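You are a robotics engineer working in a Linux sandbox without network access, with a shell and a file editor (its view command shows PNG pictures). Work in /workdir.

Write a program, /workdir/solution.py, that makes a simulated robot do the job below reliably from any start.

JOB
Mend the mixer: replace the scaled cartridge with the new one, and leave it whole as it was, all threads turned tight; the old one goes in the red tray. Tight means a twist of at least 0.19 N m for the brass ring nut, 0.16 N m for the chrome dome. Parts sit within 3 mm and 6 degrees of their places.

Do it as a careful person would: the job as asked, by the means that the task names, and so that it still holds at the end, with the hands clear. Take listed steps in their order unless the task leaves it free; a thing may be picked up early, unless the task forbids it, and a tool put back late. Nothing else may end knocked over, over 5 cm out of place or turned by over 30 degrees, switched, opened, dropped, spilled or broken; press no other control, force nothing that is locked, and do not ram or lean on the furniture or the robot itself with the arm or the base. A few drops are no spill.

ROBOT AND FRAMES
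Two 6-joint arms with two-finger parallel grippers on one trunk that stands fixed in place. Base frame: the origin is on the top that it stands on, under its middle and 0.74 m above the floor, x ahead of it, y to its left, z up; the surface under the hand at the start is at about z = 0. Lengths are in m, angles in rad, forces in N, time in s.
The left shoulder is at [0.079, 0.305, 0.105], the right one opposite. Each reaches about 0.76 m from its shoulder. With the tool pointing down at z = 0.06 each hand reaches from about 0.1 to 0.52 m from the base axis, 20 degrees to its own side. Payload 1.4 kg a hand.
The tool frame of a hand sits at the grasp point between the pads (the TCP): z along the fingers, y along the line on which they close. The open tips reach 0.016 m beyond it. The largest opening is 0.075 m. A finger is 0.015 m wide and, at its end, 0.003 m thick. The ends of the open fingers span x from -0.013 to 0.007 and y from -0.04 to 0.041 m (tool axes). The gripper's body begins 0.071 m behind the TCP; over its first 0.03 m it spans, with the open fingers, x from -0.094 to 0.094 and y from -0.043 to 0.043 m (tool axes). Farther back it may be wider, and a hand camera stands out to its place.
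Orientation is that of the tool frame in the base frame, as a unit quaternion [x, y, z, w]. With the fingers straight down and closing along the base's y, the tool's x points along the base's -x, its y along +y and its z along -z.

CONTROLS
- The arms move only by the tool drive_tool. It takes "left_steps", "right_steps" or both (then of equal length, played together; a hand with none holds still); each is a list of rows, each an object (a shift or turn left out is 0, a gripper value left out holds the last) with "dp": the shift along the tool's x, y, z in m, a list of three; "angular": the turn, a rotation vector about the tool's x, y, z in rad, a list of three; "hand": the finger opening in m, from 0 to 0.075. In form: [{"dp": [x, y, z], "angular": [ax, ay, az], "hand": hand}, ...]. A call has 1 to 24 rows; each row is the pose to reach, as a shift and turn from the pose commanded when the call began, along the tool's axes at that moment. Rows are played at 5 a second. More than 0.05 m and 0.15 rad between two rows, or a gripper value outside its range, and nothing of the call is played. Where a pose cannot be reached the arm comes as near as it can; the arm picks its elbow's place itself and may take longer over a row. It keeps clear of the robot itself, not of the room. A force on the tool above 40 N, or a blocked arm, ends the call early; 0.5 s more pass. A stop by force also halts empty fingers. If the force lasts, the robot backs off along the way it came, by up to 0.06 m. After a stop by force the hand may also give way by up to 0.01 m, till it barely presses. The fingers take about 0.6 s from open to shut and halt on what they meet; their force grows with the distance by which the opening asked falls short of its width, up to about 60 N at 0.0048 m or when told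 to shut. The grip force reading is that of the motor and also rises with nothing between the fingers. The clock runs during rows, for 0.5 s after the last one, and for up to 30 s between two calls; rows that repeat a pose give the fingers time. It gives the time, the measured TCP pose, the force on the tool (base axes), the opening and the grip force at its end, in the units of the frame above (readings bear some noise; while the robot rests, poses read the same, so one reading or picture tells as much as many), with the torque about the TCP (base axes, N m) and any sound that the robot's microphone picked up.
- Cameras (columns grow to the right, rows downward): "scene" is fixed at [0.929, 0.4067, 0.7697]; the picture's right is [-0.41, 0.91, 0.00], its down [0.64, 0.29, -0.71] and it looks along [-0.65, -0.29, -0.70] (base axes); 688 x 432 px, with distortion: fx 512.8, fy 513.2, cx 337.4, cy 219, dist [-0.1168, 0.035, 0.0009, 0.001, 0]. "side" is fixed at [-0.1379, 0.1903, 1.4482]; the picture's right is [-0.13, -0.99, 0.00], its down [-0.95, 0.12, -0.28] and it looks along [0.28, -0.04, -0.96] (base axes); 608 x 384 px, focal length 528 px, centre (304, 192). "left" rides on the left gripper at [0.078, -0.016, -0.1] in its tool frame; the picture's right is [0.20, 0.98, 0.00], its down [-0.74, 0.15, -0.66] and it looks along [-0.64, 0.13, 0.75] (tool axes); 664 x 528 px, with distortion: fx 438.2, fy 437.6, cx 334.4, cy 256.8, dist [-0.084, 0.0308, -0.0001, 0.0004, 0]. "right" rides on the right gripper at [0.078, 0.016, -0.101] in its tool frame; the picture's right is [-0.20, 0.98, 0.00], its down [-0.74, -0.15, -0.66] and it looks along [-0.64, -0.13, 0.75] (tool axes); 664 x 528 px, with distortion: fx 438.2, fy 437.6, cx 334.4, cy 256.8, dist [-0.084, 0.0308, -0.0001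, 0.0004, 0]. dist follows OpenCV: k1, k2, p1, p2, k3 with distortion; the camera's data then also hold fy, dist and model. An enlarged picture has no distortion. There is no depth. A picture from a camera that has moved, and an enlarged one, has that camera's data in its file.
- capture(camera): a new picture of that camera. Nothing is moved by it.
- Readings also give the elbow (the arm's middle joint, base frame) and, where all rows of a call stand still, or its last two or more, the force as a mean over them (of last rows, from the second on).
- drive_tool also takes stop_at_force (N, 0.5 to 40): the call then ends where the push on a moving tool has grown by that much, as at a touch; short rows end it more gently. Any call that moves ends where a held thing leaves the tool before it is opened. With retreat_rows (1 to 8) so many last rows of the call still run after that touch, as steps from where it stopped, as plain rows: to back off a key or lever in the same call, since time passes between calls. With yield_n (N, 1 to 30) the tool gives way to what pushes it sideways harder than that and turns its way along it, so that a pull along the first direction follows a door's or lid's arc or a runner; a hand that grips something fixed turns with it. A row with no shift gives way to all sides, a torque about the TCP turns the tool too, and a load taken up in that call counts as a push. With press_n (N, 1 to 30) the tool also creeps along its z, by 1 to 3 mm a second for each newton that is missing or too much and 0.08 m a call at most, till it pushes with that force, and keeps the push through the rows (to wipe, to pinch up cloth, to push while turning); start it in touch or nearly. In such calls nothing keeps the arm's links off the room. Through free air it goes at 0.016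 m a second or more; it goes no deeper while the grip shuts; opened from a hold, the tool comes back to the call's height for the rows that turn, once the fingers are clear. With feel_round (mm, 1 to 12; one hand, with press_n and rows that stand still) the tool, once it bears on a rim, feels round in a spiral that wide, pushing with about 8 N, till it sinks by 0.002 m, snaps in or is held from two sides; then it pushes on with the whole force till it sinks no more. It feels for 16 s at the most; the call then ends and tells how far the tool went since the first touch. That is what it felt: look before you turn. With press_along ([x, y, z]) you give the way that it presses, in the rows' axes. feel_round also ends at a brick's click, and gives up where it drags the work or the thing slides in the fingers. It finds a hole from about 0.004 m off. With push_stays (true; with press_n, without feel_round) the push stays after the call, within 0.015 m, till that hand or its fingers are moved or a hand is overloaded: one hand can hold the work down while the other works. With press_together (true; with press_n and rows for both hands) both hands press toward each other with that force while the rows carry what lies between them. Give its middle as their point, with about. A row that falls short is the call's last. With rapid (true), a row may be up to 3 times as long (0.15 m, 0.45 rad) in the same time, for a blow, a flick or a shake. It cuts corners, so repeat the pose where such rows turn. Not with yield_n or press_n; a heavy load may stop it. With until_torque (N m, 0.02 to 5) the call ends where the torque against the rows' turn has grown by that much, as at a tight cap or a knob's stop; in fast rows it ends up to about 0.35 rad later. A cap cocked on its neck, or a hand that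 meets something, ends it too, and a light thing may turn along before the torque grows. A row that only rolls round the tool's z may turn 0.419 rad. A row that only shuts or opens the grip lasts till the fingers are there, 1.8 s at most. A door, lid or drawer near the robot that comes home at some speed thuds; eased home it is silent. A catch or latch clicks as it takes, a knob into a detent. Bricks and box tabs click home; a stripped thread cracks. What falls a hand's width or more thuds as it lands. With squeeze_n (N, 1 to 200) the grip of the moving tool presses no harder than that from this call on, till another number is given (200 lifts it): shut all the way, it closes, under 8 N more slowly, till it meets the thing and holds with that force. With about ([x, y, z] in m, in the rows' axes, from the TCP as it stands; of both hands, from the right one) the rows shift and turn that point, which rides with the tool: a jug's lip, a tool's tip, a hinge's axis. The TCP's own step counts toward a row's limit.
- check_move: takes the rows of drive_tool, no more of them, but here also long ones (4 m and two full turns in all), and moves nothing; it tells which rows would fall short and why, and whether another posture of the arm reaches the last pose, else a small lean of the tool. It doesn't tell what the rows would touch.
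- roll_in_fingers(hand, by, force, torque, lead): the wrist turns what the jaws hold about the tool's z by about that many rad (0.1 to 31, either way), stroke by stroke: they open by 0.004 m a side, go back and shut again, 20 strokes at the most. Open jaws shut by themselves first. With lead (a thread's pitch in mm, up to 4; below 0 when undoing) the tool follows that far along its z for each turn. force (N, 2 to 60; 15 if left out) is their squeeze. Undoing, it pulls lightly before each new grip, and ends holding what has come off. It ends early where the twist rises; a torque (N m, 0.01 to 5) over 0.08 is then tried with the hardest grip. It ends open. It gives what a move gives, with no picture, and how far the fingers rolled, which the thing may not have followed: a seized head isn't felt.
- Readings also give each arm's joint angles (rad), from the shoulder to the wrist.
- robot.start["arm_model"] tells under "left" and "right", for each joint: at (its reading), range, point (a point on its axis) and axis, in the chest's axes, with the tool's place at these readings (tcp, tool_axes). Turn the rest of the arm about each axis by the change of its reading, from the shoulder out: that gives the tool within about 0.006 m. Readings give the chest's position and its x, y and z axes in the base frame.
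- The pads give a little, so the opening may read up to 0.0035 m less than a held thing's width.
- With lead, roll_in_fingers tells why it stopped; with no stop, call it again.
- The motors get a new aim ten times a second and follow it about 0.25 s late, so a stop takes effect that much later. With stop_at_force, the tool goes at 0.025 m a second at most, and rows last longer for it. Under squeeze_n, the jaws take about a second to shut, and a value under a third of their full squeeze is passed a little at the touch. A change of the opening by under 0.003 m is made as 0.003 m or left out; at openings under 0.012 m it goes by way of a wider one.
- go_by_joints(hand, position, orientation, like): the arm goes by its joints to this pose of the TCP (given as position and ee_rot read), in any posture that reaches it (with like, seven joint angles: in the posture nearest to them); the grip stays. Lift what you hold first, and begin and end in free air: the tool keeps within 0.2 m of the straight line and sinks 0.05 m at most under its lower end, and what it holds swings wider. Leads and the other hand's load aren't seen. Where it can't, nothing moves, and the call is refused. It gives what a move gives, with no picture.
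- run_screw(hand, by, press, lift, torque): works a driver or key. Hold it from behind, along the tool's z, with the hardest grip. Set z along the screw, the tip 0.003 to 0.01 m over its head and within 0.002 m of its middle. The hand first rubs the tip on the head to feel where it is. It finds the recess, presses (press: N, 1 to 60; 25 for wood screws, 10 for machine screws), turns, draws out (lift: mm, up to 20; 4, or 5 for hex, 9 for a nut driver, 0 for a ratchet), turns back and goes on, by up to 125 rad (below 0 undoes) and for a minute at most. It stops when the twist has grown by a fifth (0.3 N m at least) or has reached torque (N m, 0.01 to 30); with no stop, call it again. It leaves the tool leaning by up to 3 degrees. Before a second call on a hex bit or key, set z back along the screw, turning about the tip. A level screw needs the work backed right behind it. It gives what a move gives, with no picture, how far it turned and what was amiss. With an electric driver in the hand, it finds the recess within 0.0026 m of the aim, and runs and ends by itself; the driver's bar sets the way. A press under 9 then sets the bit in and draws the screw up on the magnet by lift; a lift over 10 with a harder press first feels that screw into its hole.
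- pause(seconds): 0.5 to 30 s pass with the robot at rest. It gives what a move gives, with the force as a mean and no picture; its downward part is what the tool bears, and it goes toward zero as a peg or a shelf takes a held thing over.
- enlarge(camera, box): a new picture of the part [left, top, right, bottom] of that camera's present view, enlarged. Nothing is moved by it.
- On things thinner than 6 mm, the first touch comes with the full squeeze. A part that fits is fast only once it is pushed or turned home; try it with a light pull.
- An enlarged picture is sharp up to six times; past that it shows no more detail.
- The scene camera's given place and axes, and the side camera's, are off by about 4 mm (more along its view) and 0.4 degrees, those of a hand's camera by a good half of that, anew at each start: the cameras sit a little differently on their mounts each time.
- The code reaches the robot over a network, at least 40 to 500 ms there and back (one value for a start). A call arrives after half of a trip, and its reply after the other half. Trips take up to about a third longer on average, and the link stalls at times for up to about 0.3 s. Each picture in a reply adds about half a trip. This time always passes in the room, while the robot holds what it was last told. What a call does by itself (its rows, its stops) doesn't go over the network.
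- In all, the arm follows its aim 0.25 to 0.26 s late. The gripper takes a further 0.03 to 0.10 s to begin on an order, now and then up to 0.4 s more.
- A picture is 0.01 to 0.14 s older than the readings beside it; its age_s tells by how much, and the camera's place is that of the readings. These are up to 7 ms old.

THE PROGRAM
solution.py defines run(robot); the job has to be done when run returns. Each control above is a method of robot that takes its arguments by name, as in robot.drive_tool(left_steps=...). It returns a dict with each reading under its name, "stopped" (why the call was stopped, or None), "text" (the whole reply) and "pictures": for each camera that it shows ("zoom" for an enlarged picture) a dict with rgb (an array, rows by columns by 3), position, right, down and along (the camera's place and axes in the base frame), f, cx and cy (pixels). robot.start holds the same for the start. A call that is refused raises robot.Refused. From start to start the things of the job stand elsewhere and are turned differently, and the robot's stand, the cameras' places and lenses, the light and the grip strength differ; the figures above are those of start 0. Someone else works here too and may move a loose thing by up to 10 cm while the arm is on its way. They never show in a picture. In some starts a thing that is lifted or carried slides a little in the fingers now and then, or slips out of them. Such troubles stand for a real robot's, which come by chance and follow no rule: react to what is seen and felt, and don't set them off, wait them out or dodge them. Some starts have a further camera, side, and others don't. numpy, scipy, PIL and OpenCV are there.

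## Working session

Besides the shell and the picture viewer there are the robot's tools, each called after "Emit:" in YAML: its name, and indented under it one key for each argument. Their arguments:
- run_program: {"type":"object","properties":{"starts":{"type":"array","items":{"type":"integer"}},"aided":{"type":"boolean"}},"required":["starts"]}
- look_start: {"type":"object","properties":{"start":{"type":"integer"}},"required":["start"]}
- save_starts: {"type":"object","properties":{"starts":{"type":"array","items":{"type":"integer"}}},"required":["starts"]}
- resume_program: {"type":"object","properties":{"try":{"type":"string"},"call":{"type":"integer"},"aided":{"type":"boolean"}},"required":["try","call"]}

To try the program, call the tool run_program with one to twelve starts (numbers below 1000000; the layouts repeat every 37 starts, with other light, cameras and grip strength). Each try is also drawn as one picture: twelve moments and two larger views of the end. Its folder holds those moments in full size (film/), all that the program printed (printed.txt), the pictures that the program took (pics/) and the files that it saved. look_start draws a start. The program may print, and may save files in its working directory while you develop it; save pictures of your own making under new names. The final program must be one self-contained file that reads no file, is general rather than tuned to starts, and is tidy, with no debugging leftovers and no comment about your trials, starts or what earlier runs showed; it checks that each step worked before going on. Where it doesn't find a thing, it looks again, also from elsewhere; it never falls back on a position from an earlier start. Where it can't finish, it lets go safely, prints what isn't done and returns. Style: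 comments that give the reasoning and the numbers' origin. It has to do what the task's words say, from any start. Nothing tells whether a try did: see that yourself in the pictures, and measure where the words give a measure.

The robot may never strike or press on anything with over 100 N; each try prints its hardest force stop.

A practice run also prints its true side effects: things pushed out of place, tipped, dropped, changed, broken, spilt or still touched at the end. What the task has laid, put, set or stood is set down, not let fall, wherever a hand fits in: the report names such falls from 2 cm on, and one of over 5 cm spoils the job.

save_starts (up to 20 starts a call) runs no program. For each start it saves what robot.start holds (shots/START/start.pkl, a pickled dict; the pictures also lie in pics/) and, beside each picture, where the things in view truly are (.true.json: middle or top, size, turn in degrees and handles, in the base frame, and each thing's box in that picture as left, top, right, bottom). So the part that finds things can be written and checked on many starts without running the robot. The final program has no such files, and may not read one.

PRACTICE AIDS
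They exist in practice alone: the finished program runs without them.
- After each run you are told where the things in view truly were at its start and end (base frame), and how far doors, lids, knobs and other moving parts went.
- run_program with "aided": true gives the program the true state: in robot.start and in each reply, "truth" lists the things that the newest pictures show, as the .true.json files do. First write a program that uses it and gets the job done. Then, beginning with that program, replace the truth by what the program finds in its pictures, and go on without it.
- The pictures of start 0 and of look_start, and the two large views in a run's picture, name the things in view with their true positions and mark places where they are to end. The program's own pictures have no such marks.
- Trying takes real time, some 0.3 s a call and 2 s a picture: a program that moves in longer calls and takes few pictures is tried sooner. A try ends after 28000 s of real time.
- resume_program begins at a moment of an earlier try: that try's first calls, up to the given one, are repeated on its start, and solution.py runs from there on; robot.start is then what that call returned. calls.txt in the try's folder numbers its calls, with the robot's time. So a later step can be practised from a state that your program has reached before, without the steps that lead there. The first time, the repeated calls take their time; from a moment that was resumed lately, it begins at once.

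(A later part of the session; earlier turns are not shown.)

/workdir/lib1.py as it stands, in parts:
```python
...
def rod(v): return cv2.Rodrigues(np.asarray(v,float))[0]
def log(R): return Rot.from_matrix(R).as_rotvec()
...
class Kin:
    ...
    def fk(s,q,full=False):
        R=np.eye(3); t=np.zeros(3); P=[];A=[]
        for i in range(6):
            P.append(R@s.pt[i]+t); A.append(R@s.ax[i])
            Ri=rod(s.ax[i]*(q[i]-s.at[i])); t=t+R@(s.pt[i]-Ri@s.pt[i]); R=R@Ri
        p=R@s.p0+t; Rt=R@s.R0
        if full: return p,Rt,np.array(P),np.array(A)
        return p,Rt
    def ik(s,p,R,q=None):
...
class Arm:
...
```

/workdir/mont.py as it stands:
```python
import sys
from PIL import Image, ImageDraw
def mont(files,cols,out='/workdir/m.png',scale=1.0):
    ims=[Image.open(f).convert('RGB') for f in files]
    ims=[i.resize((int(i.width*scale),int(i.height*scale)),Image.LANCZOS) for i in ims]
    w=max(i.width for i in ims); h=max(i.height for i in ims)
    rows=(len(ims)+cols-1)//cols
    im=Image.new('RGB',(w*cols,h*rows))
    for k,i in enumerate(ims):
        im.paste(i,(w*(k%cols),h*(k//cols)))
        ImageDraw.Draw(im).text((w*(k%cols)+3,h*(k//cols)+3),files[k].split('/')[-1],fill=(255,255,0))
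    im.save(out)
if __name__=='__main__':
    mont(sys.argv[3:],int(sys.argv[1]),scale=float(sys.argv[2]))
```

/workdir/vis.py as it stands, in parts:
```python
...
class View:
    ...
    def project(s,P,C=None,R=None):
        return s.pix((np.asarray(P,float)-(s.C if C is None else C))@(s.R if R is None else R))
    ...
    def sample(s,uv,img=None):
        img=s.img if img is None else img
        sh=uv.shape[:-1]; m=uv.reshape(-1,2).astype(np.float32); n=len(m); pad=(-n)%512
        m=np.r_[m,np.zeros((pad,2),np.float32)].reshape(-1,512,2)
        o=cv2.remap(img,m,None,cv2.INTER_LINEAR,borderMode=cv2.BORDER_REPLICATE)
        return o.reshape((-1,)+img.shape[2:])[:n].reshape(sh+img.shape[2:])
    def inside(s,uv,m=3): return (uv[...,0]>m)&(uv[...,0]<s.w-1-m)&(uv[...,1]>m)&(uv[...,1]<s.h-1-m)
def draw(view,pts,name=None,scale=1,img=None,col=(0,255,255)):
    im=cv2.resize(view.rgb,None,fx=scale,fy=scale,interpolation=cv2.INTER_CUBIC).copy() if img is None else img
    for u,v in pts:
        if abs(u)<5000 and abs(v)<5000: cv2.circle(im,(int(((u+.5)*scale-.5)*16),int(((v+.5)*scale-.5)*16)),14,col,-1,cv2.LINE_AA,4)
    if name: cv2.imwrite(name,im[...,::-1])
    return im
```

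```bash
cd /workdir; cat > ana2.py <<'E'
from vis import *
import sys
from scipy.optimize import least_squares
GRIP=np.array([(0,320),(150,205),(198,152),(222,158),(220,205),(178,440),(178,450),(338,460),(345,428),(412,428),(428,235),(442,198),(468,200),(600,360),(664,450),(664,528),(0,528)],np.int32)
gm=np.zeros((528,664),np.uint8); cv2.fillPoly(gm,[GRIP],1); gm=cv2.dilate(gm,np.ones((13,13),np.uint8))
def green(v):
    im=cv2.GaussianBlur(v.rgb.astype(np.float32),(0,0),1.5)+4
    return np.log(im[...,1]/im[...,0])
def rect(c,hx,hy,z,step):
    P=[];T=[];N=[]
    for sx,sy in [(1,0),(0,1),(-1,0),(0,-1)]:
        h=hy if sx else hx
        for t in np.arange(-h+step,h-step/2,step):
            P.append([c[0]+(sx*hx if sx else t),c[1]+(sy*hy if sy else t),z]); T.append([-sy,sx,0]); N.append([sx,sy,0])
    return np.array(P),np.array(T,float),np.array(N,float)
def hidden(C,P,M):
    # body, spout, lever as chains of balls
    B=[(M[0],M[1],z,0.03) for z in np.arange(0.04,0.16,0.01)]+[(M[0]-d,M[1],z0+k*d,0.022) for z0,k in [(0.055,0.25),(0.152,0.15)] for d in np.arange(0.02,0.11,0.01)]
    B=np.array(B); d=P-C; L=np.linalg.norm(d,axis=1); d=d/L[:,None]
    t=(B[:,:3]-C)@d.T; dist2=((B[:,:3]-C)**2).sum(1)[:,None]-t*t
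    return ((dist2<B[:,3:4]**2)&(t<L)).any(0)
def edges(v,uv,n,r,sign=None):
    t=np.c_[-n[:,1],n[:,0]]; o=np.arange(-r-1,r+1.01,0.5)
    g=uv[:,None,None]+o[None,:,None,None]*n[:,None,None]+np.array([-2,-1,0,1,2])[None,None,:,None]*t[:,None,None]
    pr=v.sample(g).mean(2)
    d=np.linalg.norm(pr[:,2:]-pr[:,:-2],axis=2); o=o[1:-1]
    k=np.argmax((d*np.exp(-0.5*(o/(r*0.8))**2))[:,1:-1]*((d[:,1:-1]>=d[:,2:])&(d[:,1:-1]>=d[:,:-2])),1)+1; i=np.arange(len(k))
    a,b,c=d[i,k-1],d[i,k],d[i,k+1]
    return o[k]+0.25*np.clip((a-c)/np.minimum(a-2*b+c,-1e-6),-1,1),b
def fit(v,M,B,zp=0.022,inset=0.0,verbose=False):
    Pp,Tp,Np=rect(M,0.08,0.06,zp,0.004); Pb,Tb,Nb=rect(B,0.13-inset,0.3-inset,0.01,0.008)
    G=np.clip((green(v)-0.12)/0.08,-1,1)*(1-gm)
    Q=np.r_[Pp+Np*0.008-[0,0,0.012],Pp-Np*0.005,Pb-Nb*0.006,Pb+Nb*0.006]; S=np.r_[np.ones(len(Pp)),-np.ones(len(Pp)),np.ones(len(Pb)),-np.ones(len(Pb))]
    ok=~hidden(v.C,Q,M)&(((Q-v.C)@v.R[:,2])>0.05); Q=Q[ok]; S=S[ok]
    uv=v.project(Q); best=(-1e9,)
    G=cv2.copyMakeBorder(G.astype(np.float32),200,200,200,200,cv2.BORDER_CONSTANT,0)
    ok=v.inside(uv,-60); uv=uv[ok]; S=S[ok]
    sh=np.array([(a,b) for a in range(-60,61,3) for b in range(-60,61,3)])
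    for sc in (0.95,1,1.05):
      for a in np.radians(np.arange(-8,8.1,1.5)):
        u=sc*(uv-[v.cx,v.cy])@np.array([[np.cos(a),np.sin(a)],[-np.sin(a),np.cos(a)]])+[v.cx,v.cy]
        w=np.round(u[None]+sh[:,None]).astype(int)+200
        s=G[w[...,1],w[...,0]]@S; k=s.argmax()
        if s[k]>best[0]: best=(s[k],u+sh[k])
    Q=Q[ok]
    C0,R0=v.C.copy(),v.R.copy()
    x=least_squares(lambda x:np.r_[(v.project(Q,C0+x[:3],rod(x[3:])@R0)-best[1]).ravel()/20,x[:3]/0.02],np.zeros(6)).x
    P=np.r_[Pp,Pb];T=np.r_[Tp,Tb]; N=np.r_[Np,Nb]; isb=np.arange(len(P))>=len(Pp)
    for r in [10,7,4,3,2]:
        C,R=C0+x[:3],rod(x[3:])@R0
        uv=v.project(P,C,R); t=v.project(P+T*1e-3,C,R)-uv; t/=np.linalg.norm(t,axis=1)[:,None]+1e-9; n=np.c_[-t[:,1],t[:,0]]
        n*=np.sign(((v.project(P+N*1e-3,C,R)-uv)*n).sum(1))[:,None]
        ok=v.inside(uv,r+3)&~hidden(C,P,M)&(((P-C)@R[:,2])>0.05)
        ok[ok]=gm[uv[ok,1].astype(int),uv[ok,0].astype(int)]==0
        o,s=edges(v,uv[ok],n[ok],r); good=s>3; idx=np.where(ok)[0][good]; tgt=uv[idx]+o[good,None]*n[idx]; nn=n[idx]
        f=lambda x:np.r_[((v.project(P[idx],C0+x[:3],rod(x[3:])@R0)-tgt)*nn).sum(1),x[:3]/0.05,x[3:]/0.2]
        rr=least_squares(f,x,loss='cauchy',f_scale=max(0.4,r/5),x_scale=[.001]*3+[.003]*3); x=rr.x
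    e=rr.fun[:-6]
    return dict(C=C0+x[:3],R=rod(x[3:])@R0,x=x,P=P[idx],N=N[idx],tgt=tgt,n=nn,e=e,isb=isb[idx])
if __name__=='__main__':
    M=np.array([0.335,0.195,0]); B=np.array([0.32,0.12,0])
    for st in (12,13,14):
        D=pickle.load(open(f'runs/006_start{st}/data.pkl','rb'))[:27]; out=[]
        for i,d in enumerate(D):
            v=View(d['pic']); f=fit(v,M,B); d['fit']=f; out.append(d)
            if st==12: print(i,np.round(d['q'],2),len(f['e']),round(np.mean(np.abs(f['e'])<1),2),np.round(f['x'][:3]*1000,1),np.round(np.degrees(f['x'][3:]),2))
            im=draw(v,v.project(f['P'],f['C'],f['R'])); draw(v,f['tgt'][np.abs(f['e'])>1],f'/tmp/f{st}_{i:02d}.png',img=im,col=(255,0,0))
        pickle.dump(out,open(f'cal{st}.pkl','wb'))
E
time python3 ana2.py; python3 mont.py 4 0.7 /tmp/f12_{00,03,06,09,12,15,22,26}.png
```

```text
0 [ 0.72 -0.16  1.73  1.38  2.12 -1.94] 166 0.81 [-4.   5.5 -1.3] [-0.7   0.12  2.18]
1 [ 0.65 -0.65  2.15  1.09  2.08 -1.91] 84 0.99 [-10.8   2.   -9.1] [-0.91 -0.77  1.49]
2 [ 0.7  -0.26  1.76  1.49  2.05 -1.03] 122 0.98 [-15.6  -0.6 -12.1] [-0.48 -1.86  2.62]
3 [ 0.7  -0.26  1.8   1.47  2.06 -1.02] 115 0.98 [-14.6  -0.1 -11.8] [-0.47 -1.78  2.68]
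4 [ 0.72 -0.29  1.87  1.4   2.1  -0.98] 115 0.94 [-11.8   2.   -7.8] [-0.77 -1.13  2.44]
5 [ 0.1  -0.3   1.88  1.29  1.12  0.99] 129 0.94 [4.6 2.  7.1] [-0.92  2.21  1.97]
6 [-0.11 -0.21  1.73  1.46  0.87  1.  ] 158 0.88 [-1.9 -8.2  0.9] [0.35 1.03 2.74]
7 [-0.26 -0.26  1.85  1.41  0.73  1.04] 161 0.89 [-2.5 -4.8  1.9] [-0.28  1.05  2.3 ]
8 [ 0.02 -0.19  1.69  1.47  0.99  1.14] 126 0.86 [-6.  -1.3 -3.5] [-0.34  0.17  2.34]
9 [ 0.03 -0.16  1.82  1.38  1.04  1.17] 87 0.98 [-2.5  2.1 -2. ] [-0.49  0.36  2.48]
10 [ 0.3  -0.1   1.58  1.44  1.28  1.2 ] 143 0.93 [-5.8  2.2 -6. ] [-0.44 -0.33  2.28]
11 [-0.04 -0.16  1.83  1.31  1.    1.29] 128 0.88 [0.8 0.2 1.2] [-0.37  1.13  2.3 ]
12 [ 0.14 -0.12  1.66  1.44  1.04  1.3 ] 119 0.89 [-5.3  1.9 -2.9] [-0.34  0.25  2.18]
13 [ 0.44 -0.37  1.75  1.4   1.39  1.46] 123 0.69 [ -5.1 -12.7 -14.4] [ 1.69 -0.75  4.01]
14 [-0.33 -0.82  2.39  1.04  0.72  1.46] 122 0.93 [20.6  2.5  8.5] [-1.73  4.02  1.35]
15 [-0.08 -0.24  1.8   1.28  0.92  1.48] 177 0.95 [-5.6 -0.3  0.7] [-0.44  0.47  2.31]
16 [ 0.17 -0.02  1.6   1.39  1.09  1.55] 124 0.94 [-5.6  7.2  1.5] [-0.99  0.33  1.9 ]
17 [-0.09 -0.46  2.01  1.22  0.94  1.69] 123 0.84 [ 3.  -5.9  0.5] [0.37 1.61 1.81]
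18 [-0.01 -0.05  1.73  1.28  1.04  1.78] 124 0.97 [5.3 5.4 1.4] [-0.73  2.01  2.28]
19 [ 0.56 -0.33  1.68  1.31  1.52  1.9 ] 145 0.9 [-6.9  2.4 -1.5] [-0.47  0.3   1.94]
20 [-0.46 -1.02  2.52  0.9   0.63  1.91] 103 0.93 [1.8 5.7 3. ] [-2.35  1.42  0.97]
21 [ 0.48 -0.22  1.61  1.37  1.43  1.94] 138 0.81 [-0.6 -5.  -1.2] [0.88 0.91 2.78]
22 [0.54 0.26 1.47 1.41 1.57 1.74] 107 0.86 [  0.6 -10.6   2.6] [ 0.01 -0.04  2.4 ]
23 [0.59 0.23 1.51 1.41 1.57 1.39] 123 0.76 [ 7.3 -8.3  0.8] [0.32 0.87 2.92]
24 [0.57 0.18 1.66 1.26 1.57 1.38] 121 0.72 [ 6.  -9.1  1.1] [0.1  0.71 2.61]
25 [0.49 0.22 1.6  1.33 1.57 1.68] 121 0.88 [9.3 2.3 1.7] [-0.01  1.61  2.4 ]
26 [0.59 0.19 1.56 1.41 1.57 0.99] 92 0.77 [ 9.4 -8.4  5.6] [-0.43  1.79  2.91]
real	0m35.181s
user	1m8.742s
sys	0m0.633s
```

View /workdir/m.png

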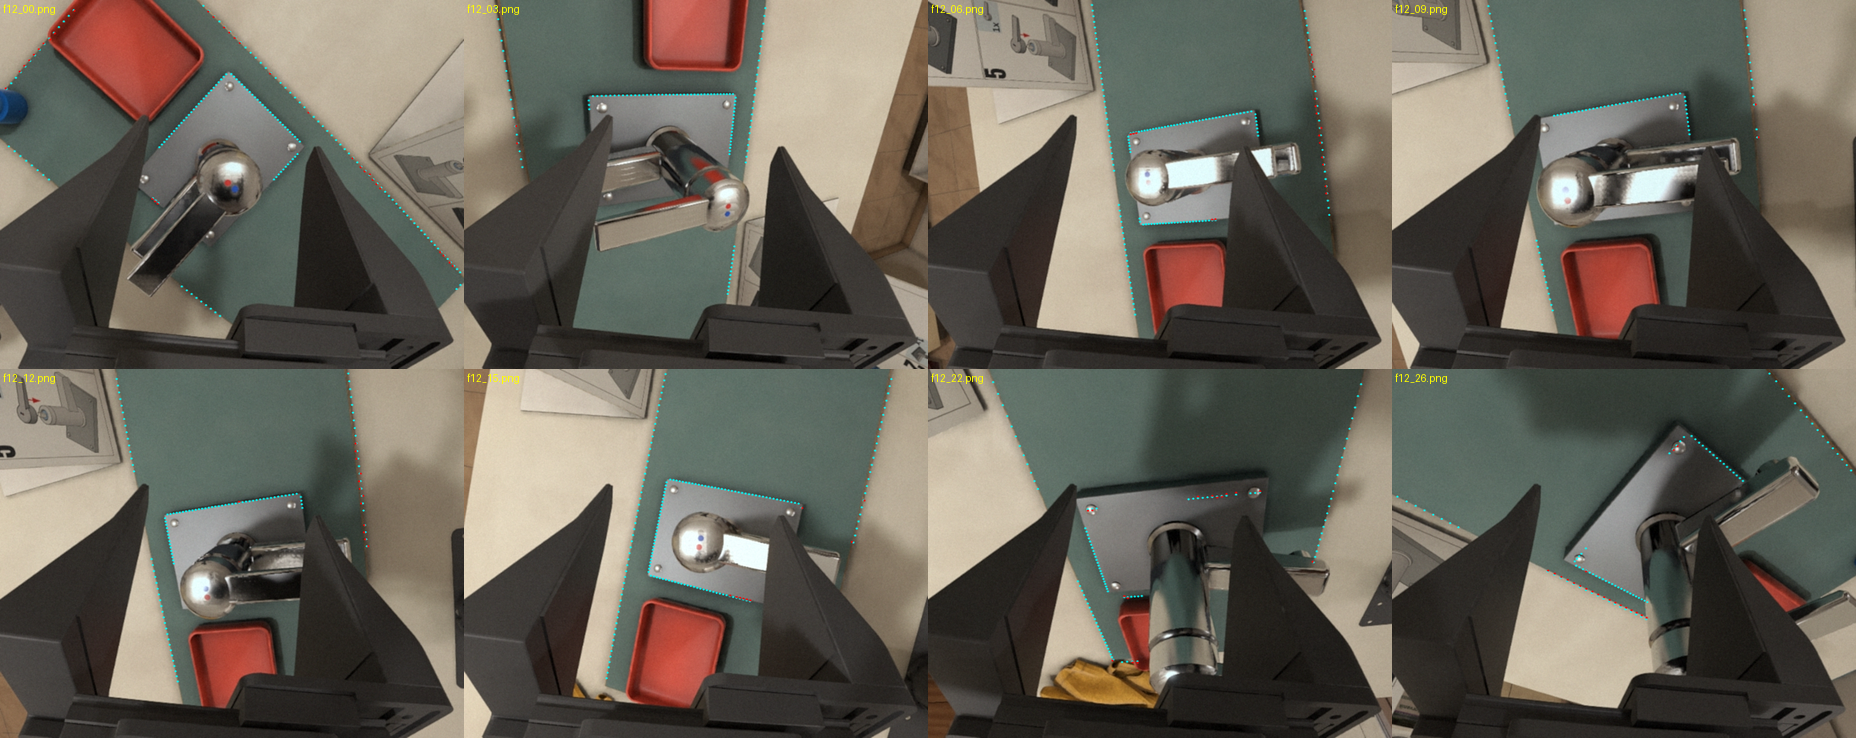

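```bash
cd /workdir; cat > ana3.py <<'E'
import os; os.environ['OMP_NUM_THREADS']='1'; os.environ['OPENBLAS_NUM_THREADS']='1'
from ana2 import *
M=np.array([0.335,0.195,0]); B=np.array([0.32,0.12,0])
def gravity(K,q):
    p,R,P,A=K.fk(q,True)
    hand=p+R@[-0.045,0,-0.09]
    pts=[(1.4,(P[1]+P[2])/2,1),(1.0,(P[2]+P[3])/2,2),(0.5,(P[3]+P[4])/2,3),(0.4,P[5],4),(0.8,hand,5)]
    return np.array([sum(A[j]@np.cross(c-P[j],[0,0,-9.81*m]) for m,c,l in pts if l>=j) for j in range(6)])
def screw(v,uv,rad,r):
    g=v.img.mean(2); best=None
    o=np.arange(-r,r+.1,0.5); X,Y=np.meshgrid(o,o); c=uv+np.stack([X,Y],-1)
    a=np.linspace(0,2*np.pi,20,endpoint=False); d=np.c_[np.cos(a),np.sin(a)]
    i1=v.sample(c[:,:,None]+d*(rad-1.2),g); i2=v.sample(c[:,:,None]+d*(rad+1.5),g); i3=v.sample(c[:,:,None]+d*(rad+3),g)
    s=(np.sqrt(np.abs(i1-i2)+1)-np.sqrt(np.abs(i2-i3)+1)).mean(-1)
    k=np.unravel_index(s.argmax(),s.shape); return c[k],s[k]
def run(st,show=True):
    D=pickle.load(open(f'cal{st}.pkl','rb')); S=pickle.load(open(f'shots/{st}/start.pkl','rb')); L=Arm(None,'left',S); K=L.K
    D=[d for i,d in enumerate(D) if i!=24]
    for d in D:
        d['v']=View(d['pic']); d['qq']=K.ik(d['p'],d['R'],d['q'])[0]; d['tau']=gravity(K,d['qq'])
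        d['camp']=d['R'].T@(d['v'].C-d['p']); d['camR']=d['R'].T@d['v'].R
    def pose(x,d):
        p,R=K.fk(d['qq']+x[:6]+x[12:18]*d['tau'])
        return p+R@(L.camp+x[6:9]),R@rod(x[9:12])@L.camR
    sig=np.r_[[0.05]*6,[0.002]*3,[0.004]*3,[1e-6,0.005,0.005,0.02,0.02,0.02],0.003,0.002,0.001,0.001,0.002,0.001,0.001]
    x=np.zeros(25)
    def geo(x,P,N,isb):
        P=P.copy(); P[~isb,2]+=x[18]; P[isb]-=N[isb]*x[19]; P[isb,:2]+=x[20:22]; return P
    def res(x):
        out=[]
        for d in D:
            f=d['fit']; C,R=pose(x,d); out.append(((d['v'].project(geo(x,f['P'],f['N'],f['isb']),C,R)-f['tgt'])*f['n']).sum(1))
            if 'sc' in d and len(d['sc']):
                sg,t=d['sc'][:,:2],d['sc'][:,2:]
                out.append(2*(d['v'].project(M+np.c_[sg*([0.069,0.049]+x[23:25]),np.full(len(sg),0.023+x[18]+x[22])],C,R)-t).ravel())
        return np.concatenate(out+[3*x/sig])
    Pp,Tp,Np=rect(M,0.08,0.06,0.022,0.004); Pb,Tb,Nb=rect(B,0.13,0.3,0.01,0.008)
    P0=np.r_[Pp,Pb];T=np.r_[Tp,Tb]; N=np.r_[Np,Nb]; isb=np.arange(len(P0))>=len(Pp)
    for r in [6,4,3,2.5,None]:
        rr=least_squares(res,x,loss='soft_l1',f_scale=0.7,x_scale=sig,max_nfev=12); x=rr.x
        if r is None: break
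        for d in D:
            v=d['v']; C,R=pose(x,d); P=geo(x,P0,N,isb)
            uv=v.project(P,C,R); t=v.project(P+T*1e-3,C,R)-uv; t/=np.linalg.norm(t,axis=1)[:,None]+1e-9; n=np.c_[-t[:,1],t[:,0]]
            ok=v.inside(uv,r+3)&~hidden(C,P,M)&(((P-C)@R[:,2])>0.05)
            ok[ok]=gm[uv[ok,1].astype(int),uv[ok,0].astype(int)]==0
            o,s=edges(v,uv[ok],n[ok],r); good=s>3; idx=np.where(ok)[0][good]
            d['fit']=dict(P=P0[idx],N=N[idx],isb=isb[idx],tgt=uv[idx]+o[good,None]*n[idx],n=n[idx])
            sc=[]
            for sg in [(1,1),(1,-1),(-1,1),(-1,-1)]:
                Ps=M+np.r_[np.array(sg)*([0.069,0.049]+x[23:25]),0.023+x[18]+x[22]]; u=v.project(Ps,C,R)
                if v.inside(u,10) and not gm[int(u[1]),int(u[0])] and not hidden(C,Ps[None],M)[0]:
                    c,s=screw(v,u,0.0042*v.f/np.linalg.norm(Ps-C),r)
                    if s>1.2: sc.append(np.r_[sg,c])
            d['sc']=np.array(sc)
    print(st,'off deg',np.round(np.degrees(x[:6]),2),'cam',np.round(x[6:9]*1e3,1),np.round(np.degrees(x[9:12]),2),'compl deg/Nm',np.round(np.degrees(x[12:18]),2),'geo',np.round(x[18:]*1e3,2),'med',np.median(np.abs(rr.fun)))
    for i,d in enumerate(D):
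        f=d['fit']; C,R=pose(x,d); v=d['v']; P=geo(x,f['P'],f['N'],f['isb']); e=((v.project(P,C,R)-f['tgt'])*f['n']).sum(1)
        if show: print(i,np.round(d['q'],2),np.round(d['tau'],1),np.round(np.median(np.abs(e[~f['isb']])),2),np.round(np.median(np.abs(e[f['isb']])),2), np.round((v.project(M+np.c_[d['sc'][:,:2]*([0.069,0.049]+x[23:25]),np.full(len(d['sc']),0.023+x[18]+x[22])],C,R)-d['sc'][:,2:]).ravel(),1) if len(d['sc']) else '')
        im=draw(v,v.project(P,C,R),scale=2); draw(v,list(f['tgt'][np.abs(e)>1])+list(d['sc'][:,2:] if len(d['sc']) else []),f'/tmp/f{st}_{i:02d}.png',img=im,col=(255,0,0),scale=2)
if __name__=='__main__':
    run(int(sys.argv[1]),len(sys.argv)>2)
E
time (python3 ana3.py 12 1 & (python3 ana3.py 13; python3 ana3.py 14); wait)
```

```text
13 off deg [ 0.7  -0.25 -4.58  0.92  1.57  1.22] cam [ 0.8  0.1 -1.2] [-0.15 -0.04 -0.01] compl deg/Nm [-0.    0.11  0.54 -0.42  0.49 -0.12] geo [ 5.53 -3.19 -1.55 -0.7   0.43 -0.78 -0.88] med 0.47509183352874895
12 off deg [-0.93  2.1  -8.33  3.87 -0.81  1.8 ] cam [-0.9  0.3  4. ] [-0.38 -0.15 -0.01] compl deg/Nm [ 0.   -0.07  0.81 -0.66  0.44 -0.07] geo [ 4.59 -2.45 -1.61 -0.07  1.22 -0.26 -0.8 ] med 0.5034518491660435
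0 [ 0.72 -0.16  1.73  1.38  2.12 -1.94] [ 0.   4.4  5.7  0.4 -0.4  0. ] 0.57 1.29 [-1.3 -1.8 -0.2  1.4]
1 [ 0.65 -0.65  2.15  1.09  2.08 -1.91] [ 0.   0.9  6.2  1.  -0.3 -0. ] 0.46 0.46 [2.8 1.2]
2 [ 0.7  -0.26  1.76  1.49  2.05 -1.03] [ 0.   3.3  5.5  0.4 -0.3 -0. ] 0.14 0.52 [-1.7  1.  -1.5  2.4]
3 [ 0.7  -0.26  1.8   1.47  2.06 -1.02] [ 0.   3.3  5.6  0.3 -0.3 -0. ] 0.45 0.49 [2.3 1.5]
4 [ 0.72 -0.29  1.87  1.4   2.1  -0.98] [ 0.   3.2  5.7  0.4 -0.4 -0. ] 0.29 0.7 [ 1.3  1.9 -1.5  1.9]
5 [ 0.1  -0.3   1.88  1.29  1.12  0.99] [0.  3.2 5.9 0.6 0.3 0. ] 1.03 0.49 [-1.8  0.1  3.  -2.2]
6 [-0.11 -0.21  1.73  1.46  0.87  1.  ] [0.  3.8 5.6 0.4 0.5 0. ] 0.26 0.27 [-1.3  1.6 -1.3 -2.   2.4 -0.1]
7 [-0.26 -0.26  1.85  1.41  0.73  1.04] [0.  3.4 5.6 0.3 0.5 0. ] 0.95 1.16 [-0.4  0. ]
8 [ 0.02 -0.19  1.69  1.47  0.99  1.14] [0.  3.9 5.6 0.4 0.4 0. ] 0.41 0.58 [ 1.2  1.  -1.1 -0.6]
9 [ 0.03 -0.16  1.82  1.38  1.04  1.17] [0.  4.2 5.7 0.3 0.4 0. ] 0.88 0.32 [-0.5  0.9]
10 [ 0.3  -0.1   1.58  1.44  1.28  1.2 ] [0.  4.8 5.6 0.5 0.2 0. ] 0.2 0.18 [-2.3  0.6 -1.  -0.2]
11 [-0.04 -0.16  1.83  1.31  1.    1.29] [0.  4.3 5.8 0.4 0.4 0. ] 0.51 0.5 [ 1.1 -1.4 -0.4 -1.6  3.   2. ]
12 [ 0.14 -0.12  1.66  1.44  1.04  1.3 ] [0.  4.6 5.6 0.4 0.4 0. ] 0.14 0.25 [ 0.7  2.5 -0.6 -0.1]
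13 [ 0.44 -0.37  1.75  1.4   1.39  1.46] [0.  2.5 5.7 0.7 0.1 0. ] 0.18 0.37 [-2.4  0.5  0.4 -0.7]
14 [-0.33 -0.82  2.39  1.04  0.72  1.46] [ 0.  -0.3  6.2  0.9  0.5  0. ] 0.65 0.84 [-2.4 -2.2  0.3  1.5]
15 [-0.08 -0.24  1.8   1.28  0.92  1.48] [0.  3.8 5.9 0.6 0.4 0. ] 0.52 0.26 [ 1.6 -1.   0.2 -1.1]
16 [ 0.17 -0.02  1.6   1.39  1.09  1.55] [0.  5.5 5.7 0.4 0.3 0. ] 0.44 1.11 [ 1.2 -0.4  0.7 -1.5]
17 [-0.09 -0.46  2.01  1.22  0.94  1.69] [0.  2.  6.  0.7 0.4 0. ] 0.38 0.37 [ 0.7 -2.2  0.8 -1.9  0.9 -1. ]
18 [-0.01 -0.05  1.73  1.28  1.04  1.78] [0.  5.3 5.8 0.4 0.4 0. ] 0.41 0.23 [-0.9 -0.1  0.2 -0.8]
19 [ 0.56 -0.33  1.68  1.31  1.52  1.9 ] [0.  2.9 5.8 0.9 0.  0. ] 0.22 0.4 [-2.3  0.9  2.9 -0. ]
20 [-0.46 -1.02  2.52  0.9   0.63  1.91] [ 0.  -1.2  6.3  1.1  0.4  0. ] 0.77 0.52 [-2.9 -2.4 -1.4  1.4]
21 [ 0.48 -0.22  1.61  1.37  1.43  1.94] [0.  3.8 5.7 0.8 0.1 0. ] 0.41 0.84 [ 1.2 -0.6 -0.1  0. ]
22 [0.54 0.26 1.47 1.41 1.57 1.74] [ 0.   7.8  5.5  0.1 -0.   0. ] 0.94 1.02 [-0.3 -0.9  0.1 -1.4 -1.8 -0.5]
23 [0.59 0.23 1.51 1.41 1.57 1.39] [ 0.   7.6  5.5  0.1 -0.  -0. ] 0.56 0.78 [ 0.8 -1.3  1.2 -0.2 -1.4  0.8]
24 [0.49 0.22 1.6  1.33 1.57 1.68] [ 0.   7.5  5.5  0.1 -0.  -0. ] 0.61 0.85 [ 1.1 -1.8 -0.8 -0.1]
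25 [0.59 0.19 1.56 1.41 1.57 0.99] [ 0.   7.2  5.5  0.1 -0.  -0. ] 0.56 0.9 [-0.2  2.9 -2.   1.6]
14 off deg [ 0.06  1.74 -8.98  3.3   0.14 -1.79] cam [ 1.6 -3.5  1.6] [-0.36 -0.05  0.02] compl deg/Nm [-0.    0.    0.91 -0.7   0.62 -0.09] geo [ 4.37 -2.54 -1.9   0.29  0.49 -0.85 -0.52] med 0.5082384575174015
real	0m13.460s
user	0m19.623s
sys	0m0.750s
```

```bash
cd /workdir; python3 - <<'E'
from PIL import Image
im=Image.new('RGB',(1700,1200))
for k,(f,b) in enumerate([('/tmp/f12_00.png',(150,0,1000,600)),('/tmp/f12_06.png',(350,100,1200,700)),('/tmp/f12_22.png',(300,150,1150,750)),('/tmp/f12_20.png',(300,100,1150,700))]):
    im.paste(Image.open(f).crop(b),(850*(k%2),600*(k//2)))
im.save('m.png')
E
```

```text
(no output)
```

View /workdir/m.png

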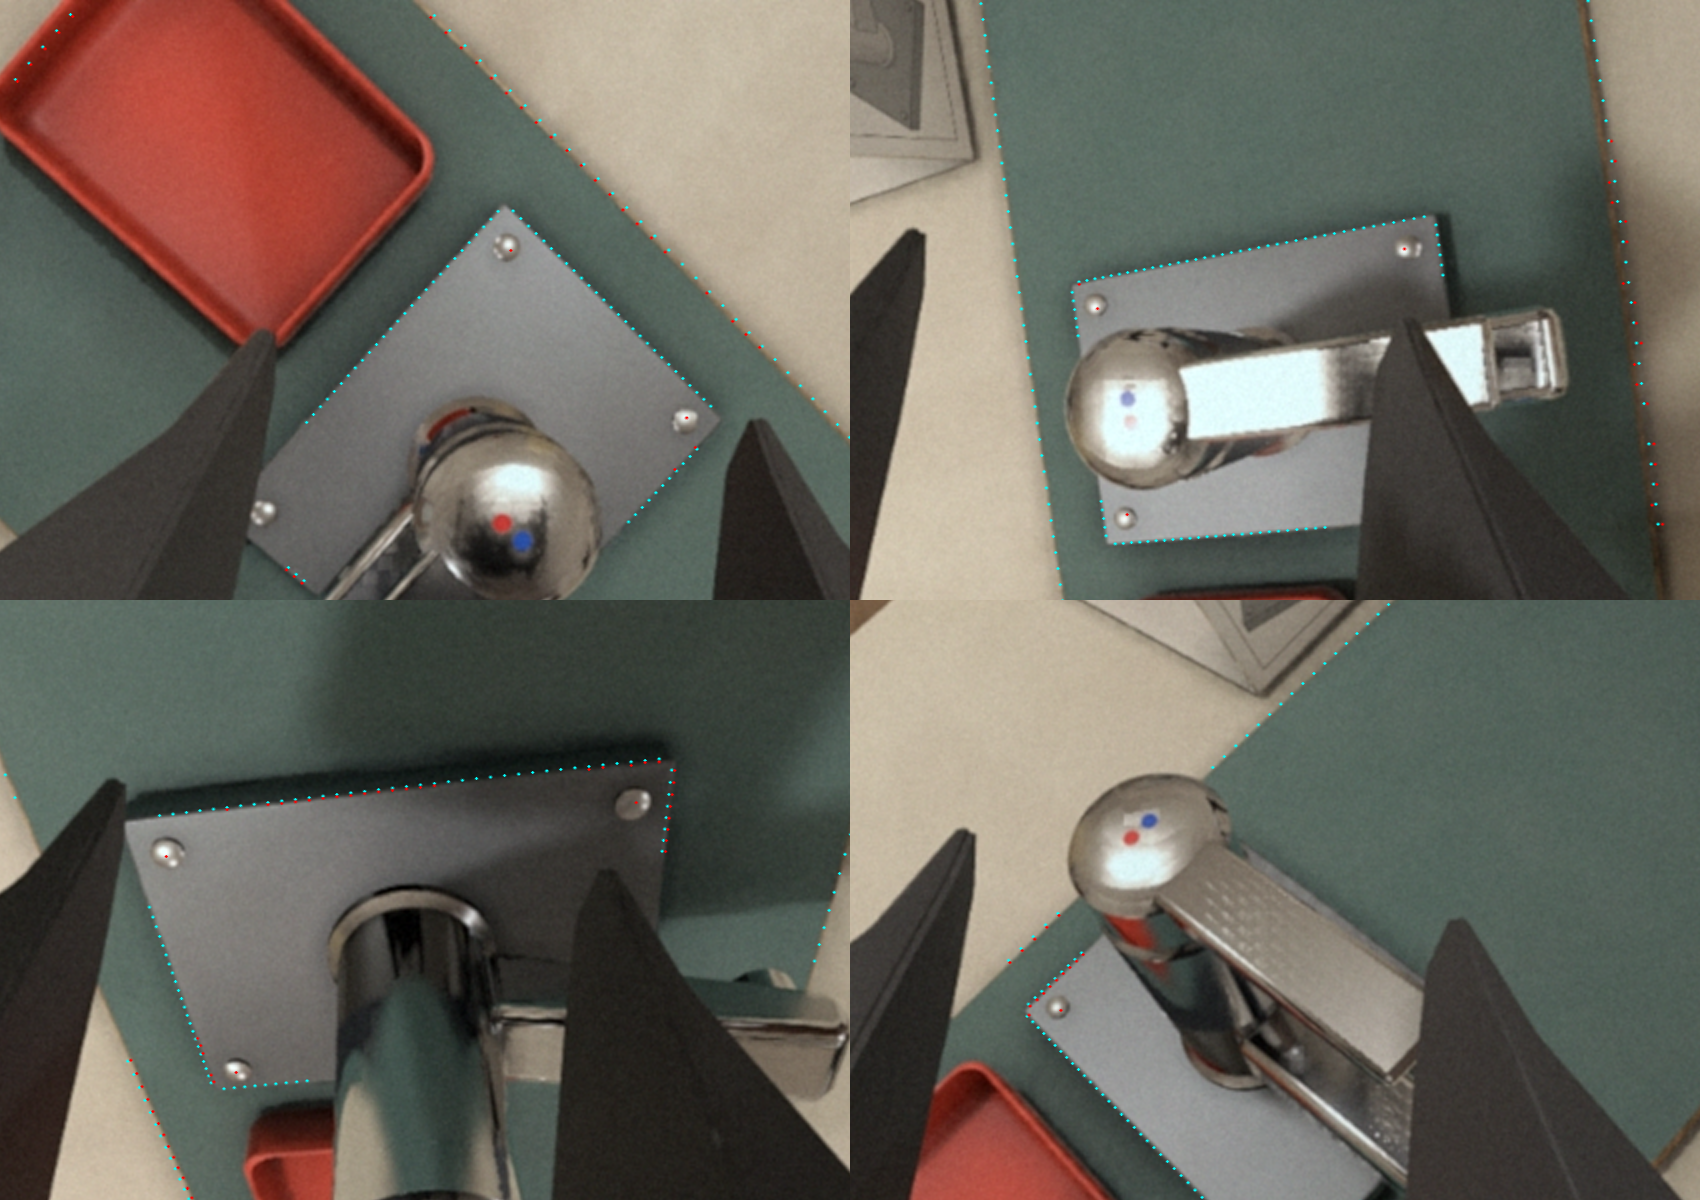

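```bash
cd /workdir; cat > t.py <<'E'
from vis import *
from PIL import Image
im=Image.new('RGB',(1800,800))
for k,s in enumerate([0,1,2,3,12,13,14,20,21]):
    S=pickle.load(open(f'shots/{s}/start.pkl','rb')); L=Arm(None,'left',S); v=View(S['pictures']['left'])
    if k==0: R0=L.camR
    tips=v.project(L.p+np.array([[0,-0.0375,0.016],[0,0.0375,0.016]])@L.R.T)
    print(s,np.round(L.camp*1e3,1),np.round(np.degrees(log(L.camR@R0.T)),2),v.f,v.cx,v.cy,v.k[:2],v.rgb.shape,np.round(tips,1).ravel())
    a=Image.fromarray(draw(v,tips,scale=4))
    im.paste(a.crop((180*4,145*4,230*4,245*4)),(200*k,0)); im.paste(a.crop((430*4,190*4,480*4,290*4)),(200*k,400))
im.save('m.png')
E
python3 t.py
```

```text
0 [  79.5  -16.5 -101.2] [0. 0. 0.] 438.2 334.4 256.8 [-0.084   0.0308] (528, 664, 3) [217.  187.8 442.8 226.4]
1 [  79.2  -15.7 -101.5] [0.13 0.07 0.1 ] 438.2 334.4 256.8 [-0.084   0.0308] (528, 664, 3) [215.7 186.7 441.8 225.3]
2 [  77.4  -16.  -101.4] [0.02 0.14 0.15] 438.2 334.4 256.8 [-0.084   0.0308] (528, 664, 3) [216.4 183.  444.3 221.8]
3 [  77.1  -15.9 -101.6] [ 0.01 -0.04  0.22] 438.2 334.4 256.8 [-0.084   0.0308] (528, 664, 3) [216.3 180.5 444.4 219.2]
12 [  78.4  -17.1 -101.2] [0.1  0.11 0.01] 438.2 334.4 256.8 [-0.084   0.0308] (528, 664, 3) [219.5 186.2 446.1 225.3]
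13 [  78.   -15.3 -101.2] [0.14 0.09 0.1 ] 438.2 334.4 256.8 [-0.084   0.0308] (528, 664, 3) [214.6 184.1 442.3 223.2]
14 [  78.6  -15.4 -101.2] [0.02 0.09 0.07] 438.2 334.4 256.8 [-0.084   0.0308] (528, 664, 3) [213.9 185.7 441.1 224.4]
20 [  78.9  -16.7 -101.2] [ 0.07 -0.03 -0.04] 438.2 334.4 256.8 [-0.084   0.0308] (528, 664, 3) [217.9 186.  444.3 225. ]
21 [  77.2  -15.9 -101.3] [0.11 0.07 0.01] 438.2 334.4 256.8 [-0.084   0.0308] (528, 664, 3) [215.9 181.6 444.1 221.2]
```

View /workdir/m.png

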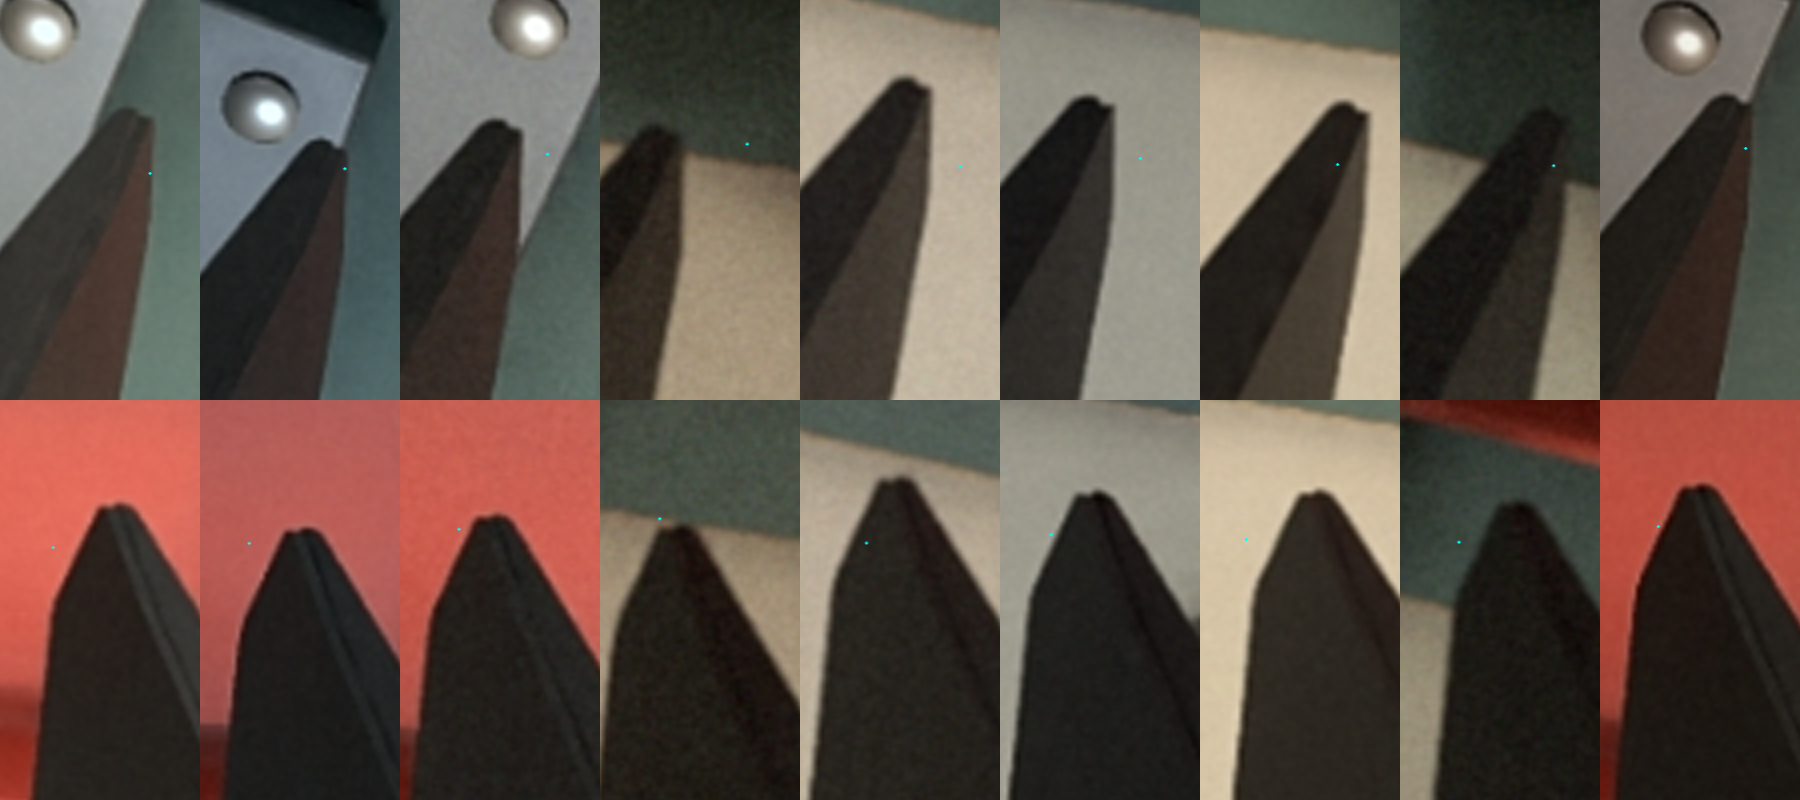

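```bash
cd /workdir; cat > t.py <<'E'
from vis import *
D=pickle.load(open('runs/006_start12/data.pkl','rb')); S=pickle.load(open('shots/12/start.pkl','rb')); L=Arm(None,'left',S)
e=np.array([L.K.ik(d['p'],d['R'],d['q'])[0]-d['q'] for d in D]); print(e.mean(0),e.std(0))
c=np.array([np.r_[d['R'].T@(d['pic']['position']-d['p']),log((d['R'].T@View(d['pic']).R)@L.camR.T)] for d in D]); print(c.mean(0),c.std(0))
for i in (27,29,31): cv2.imwrite(f'/tmp/c{i}.png',D[i]['pic']['rgb'][...,::-1])
E
python3 t.py; python3 mont.py 3 0.8 /tmp/c27.png /tmp/c29.png /tmp/c31.png
```

```text
[ 0.0003  0.0003 -0.0009 -0.      0.0001  0.0002] [0.0009 0.001  0.0011 0.0013 0.001  0.0013]
[ 0.0789 -0.0163 -0.1012  0.0001 -0.0009  0.0012] [0.0006 0.0003 0.0004 0.001  0.001  0.0007]
```

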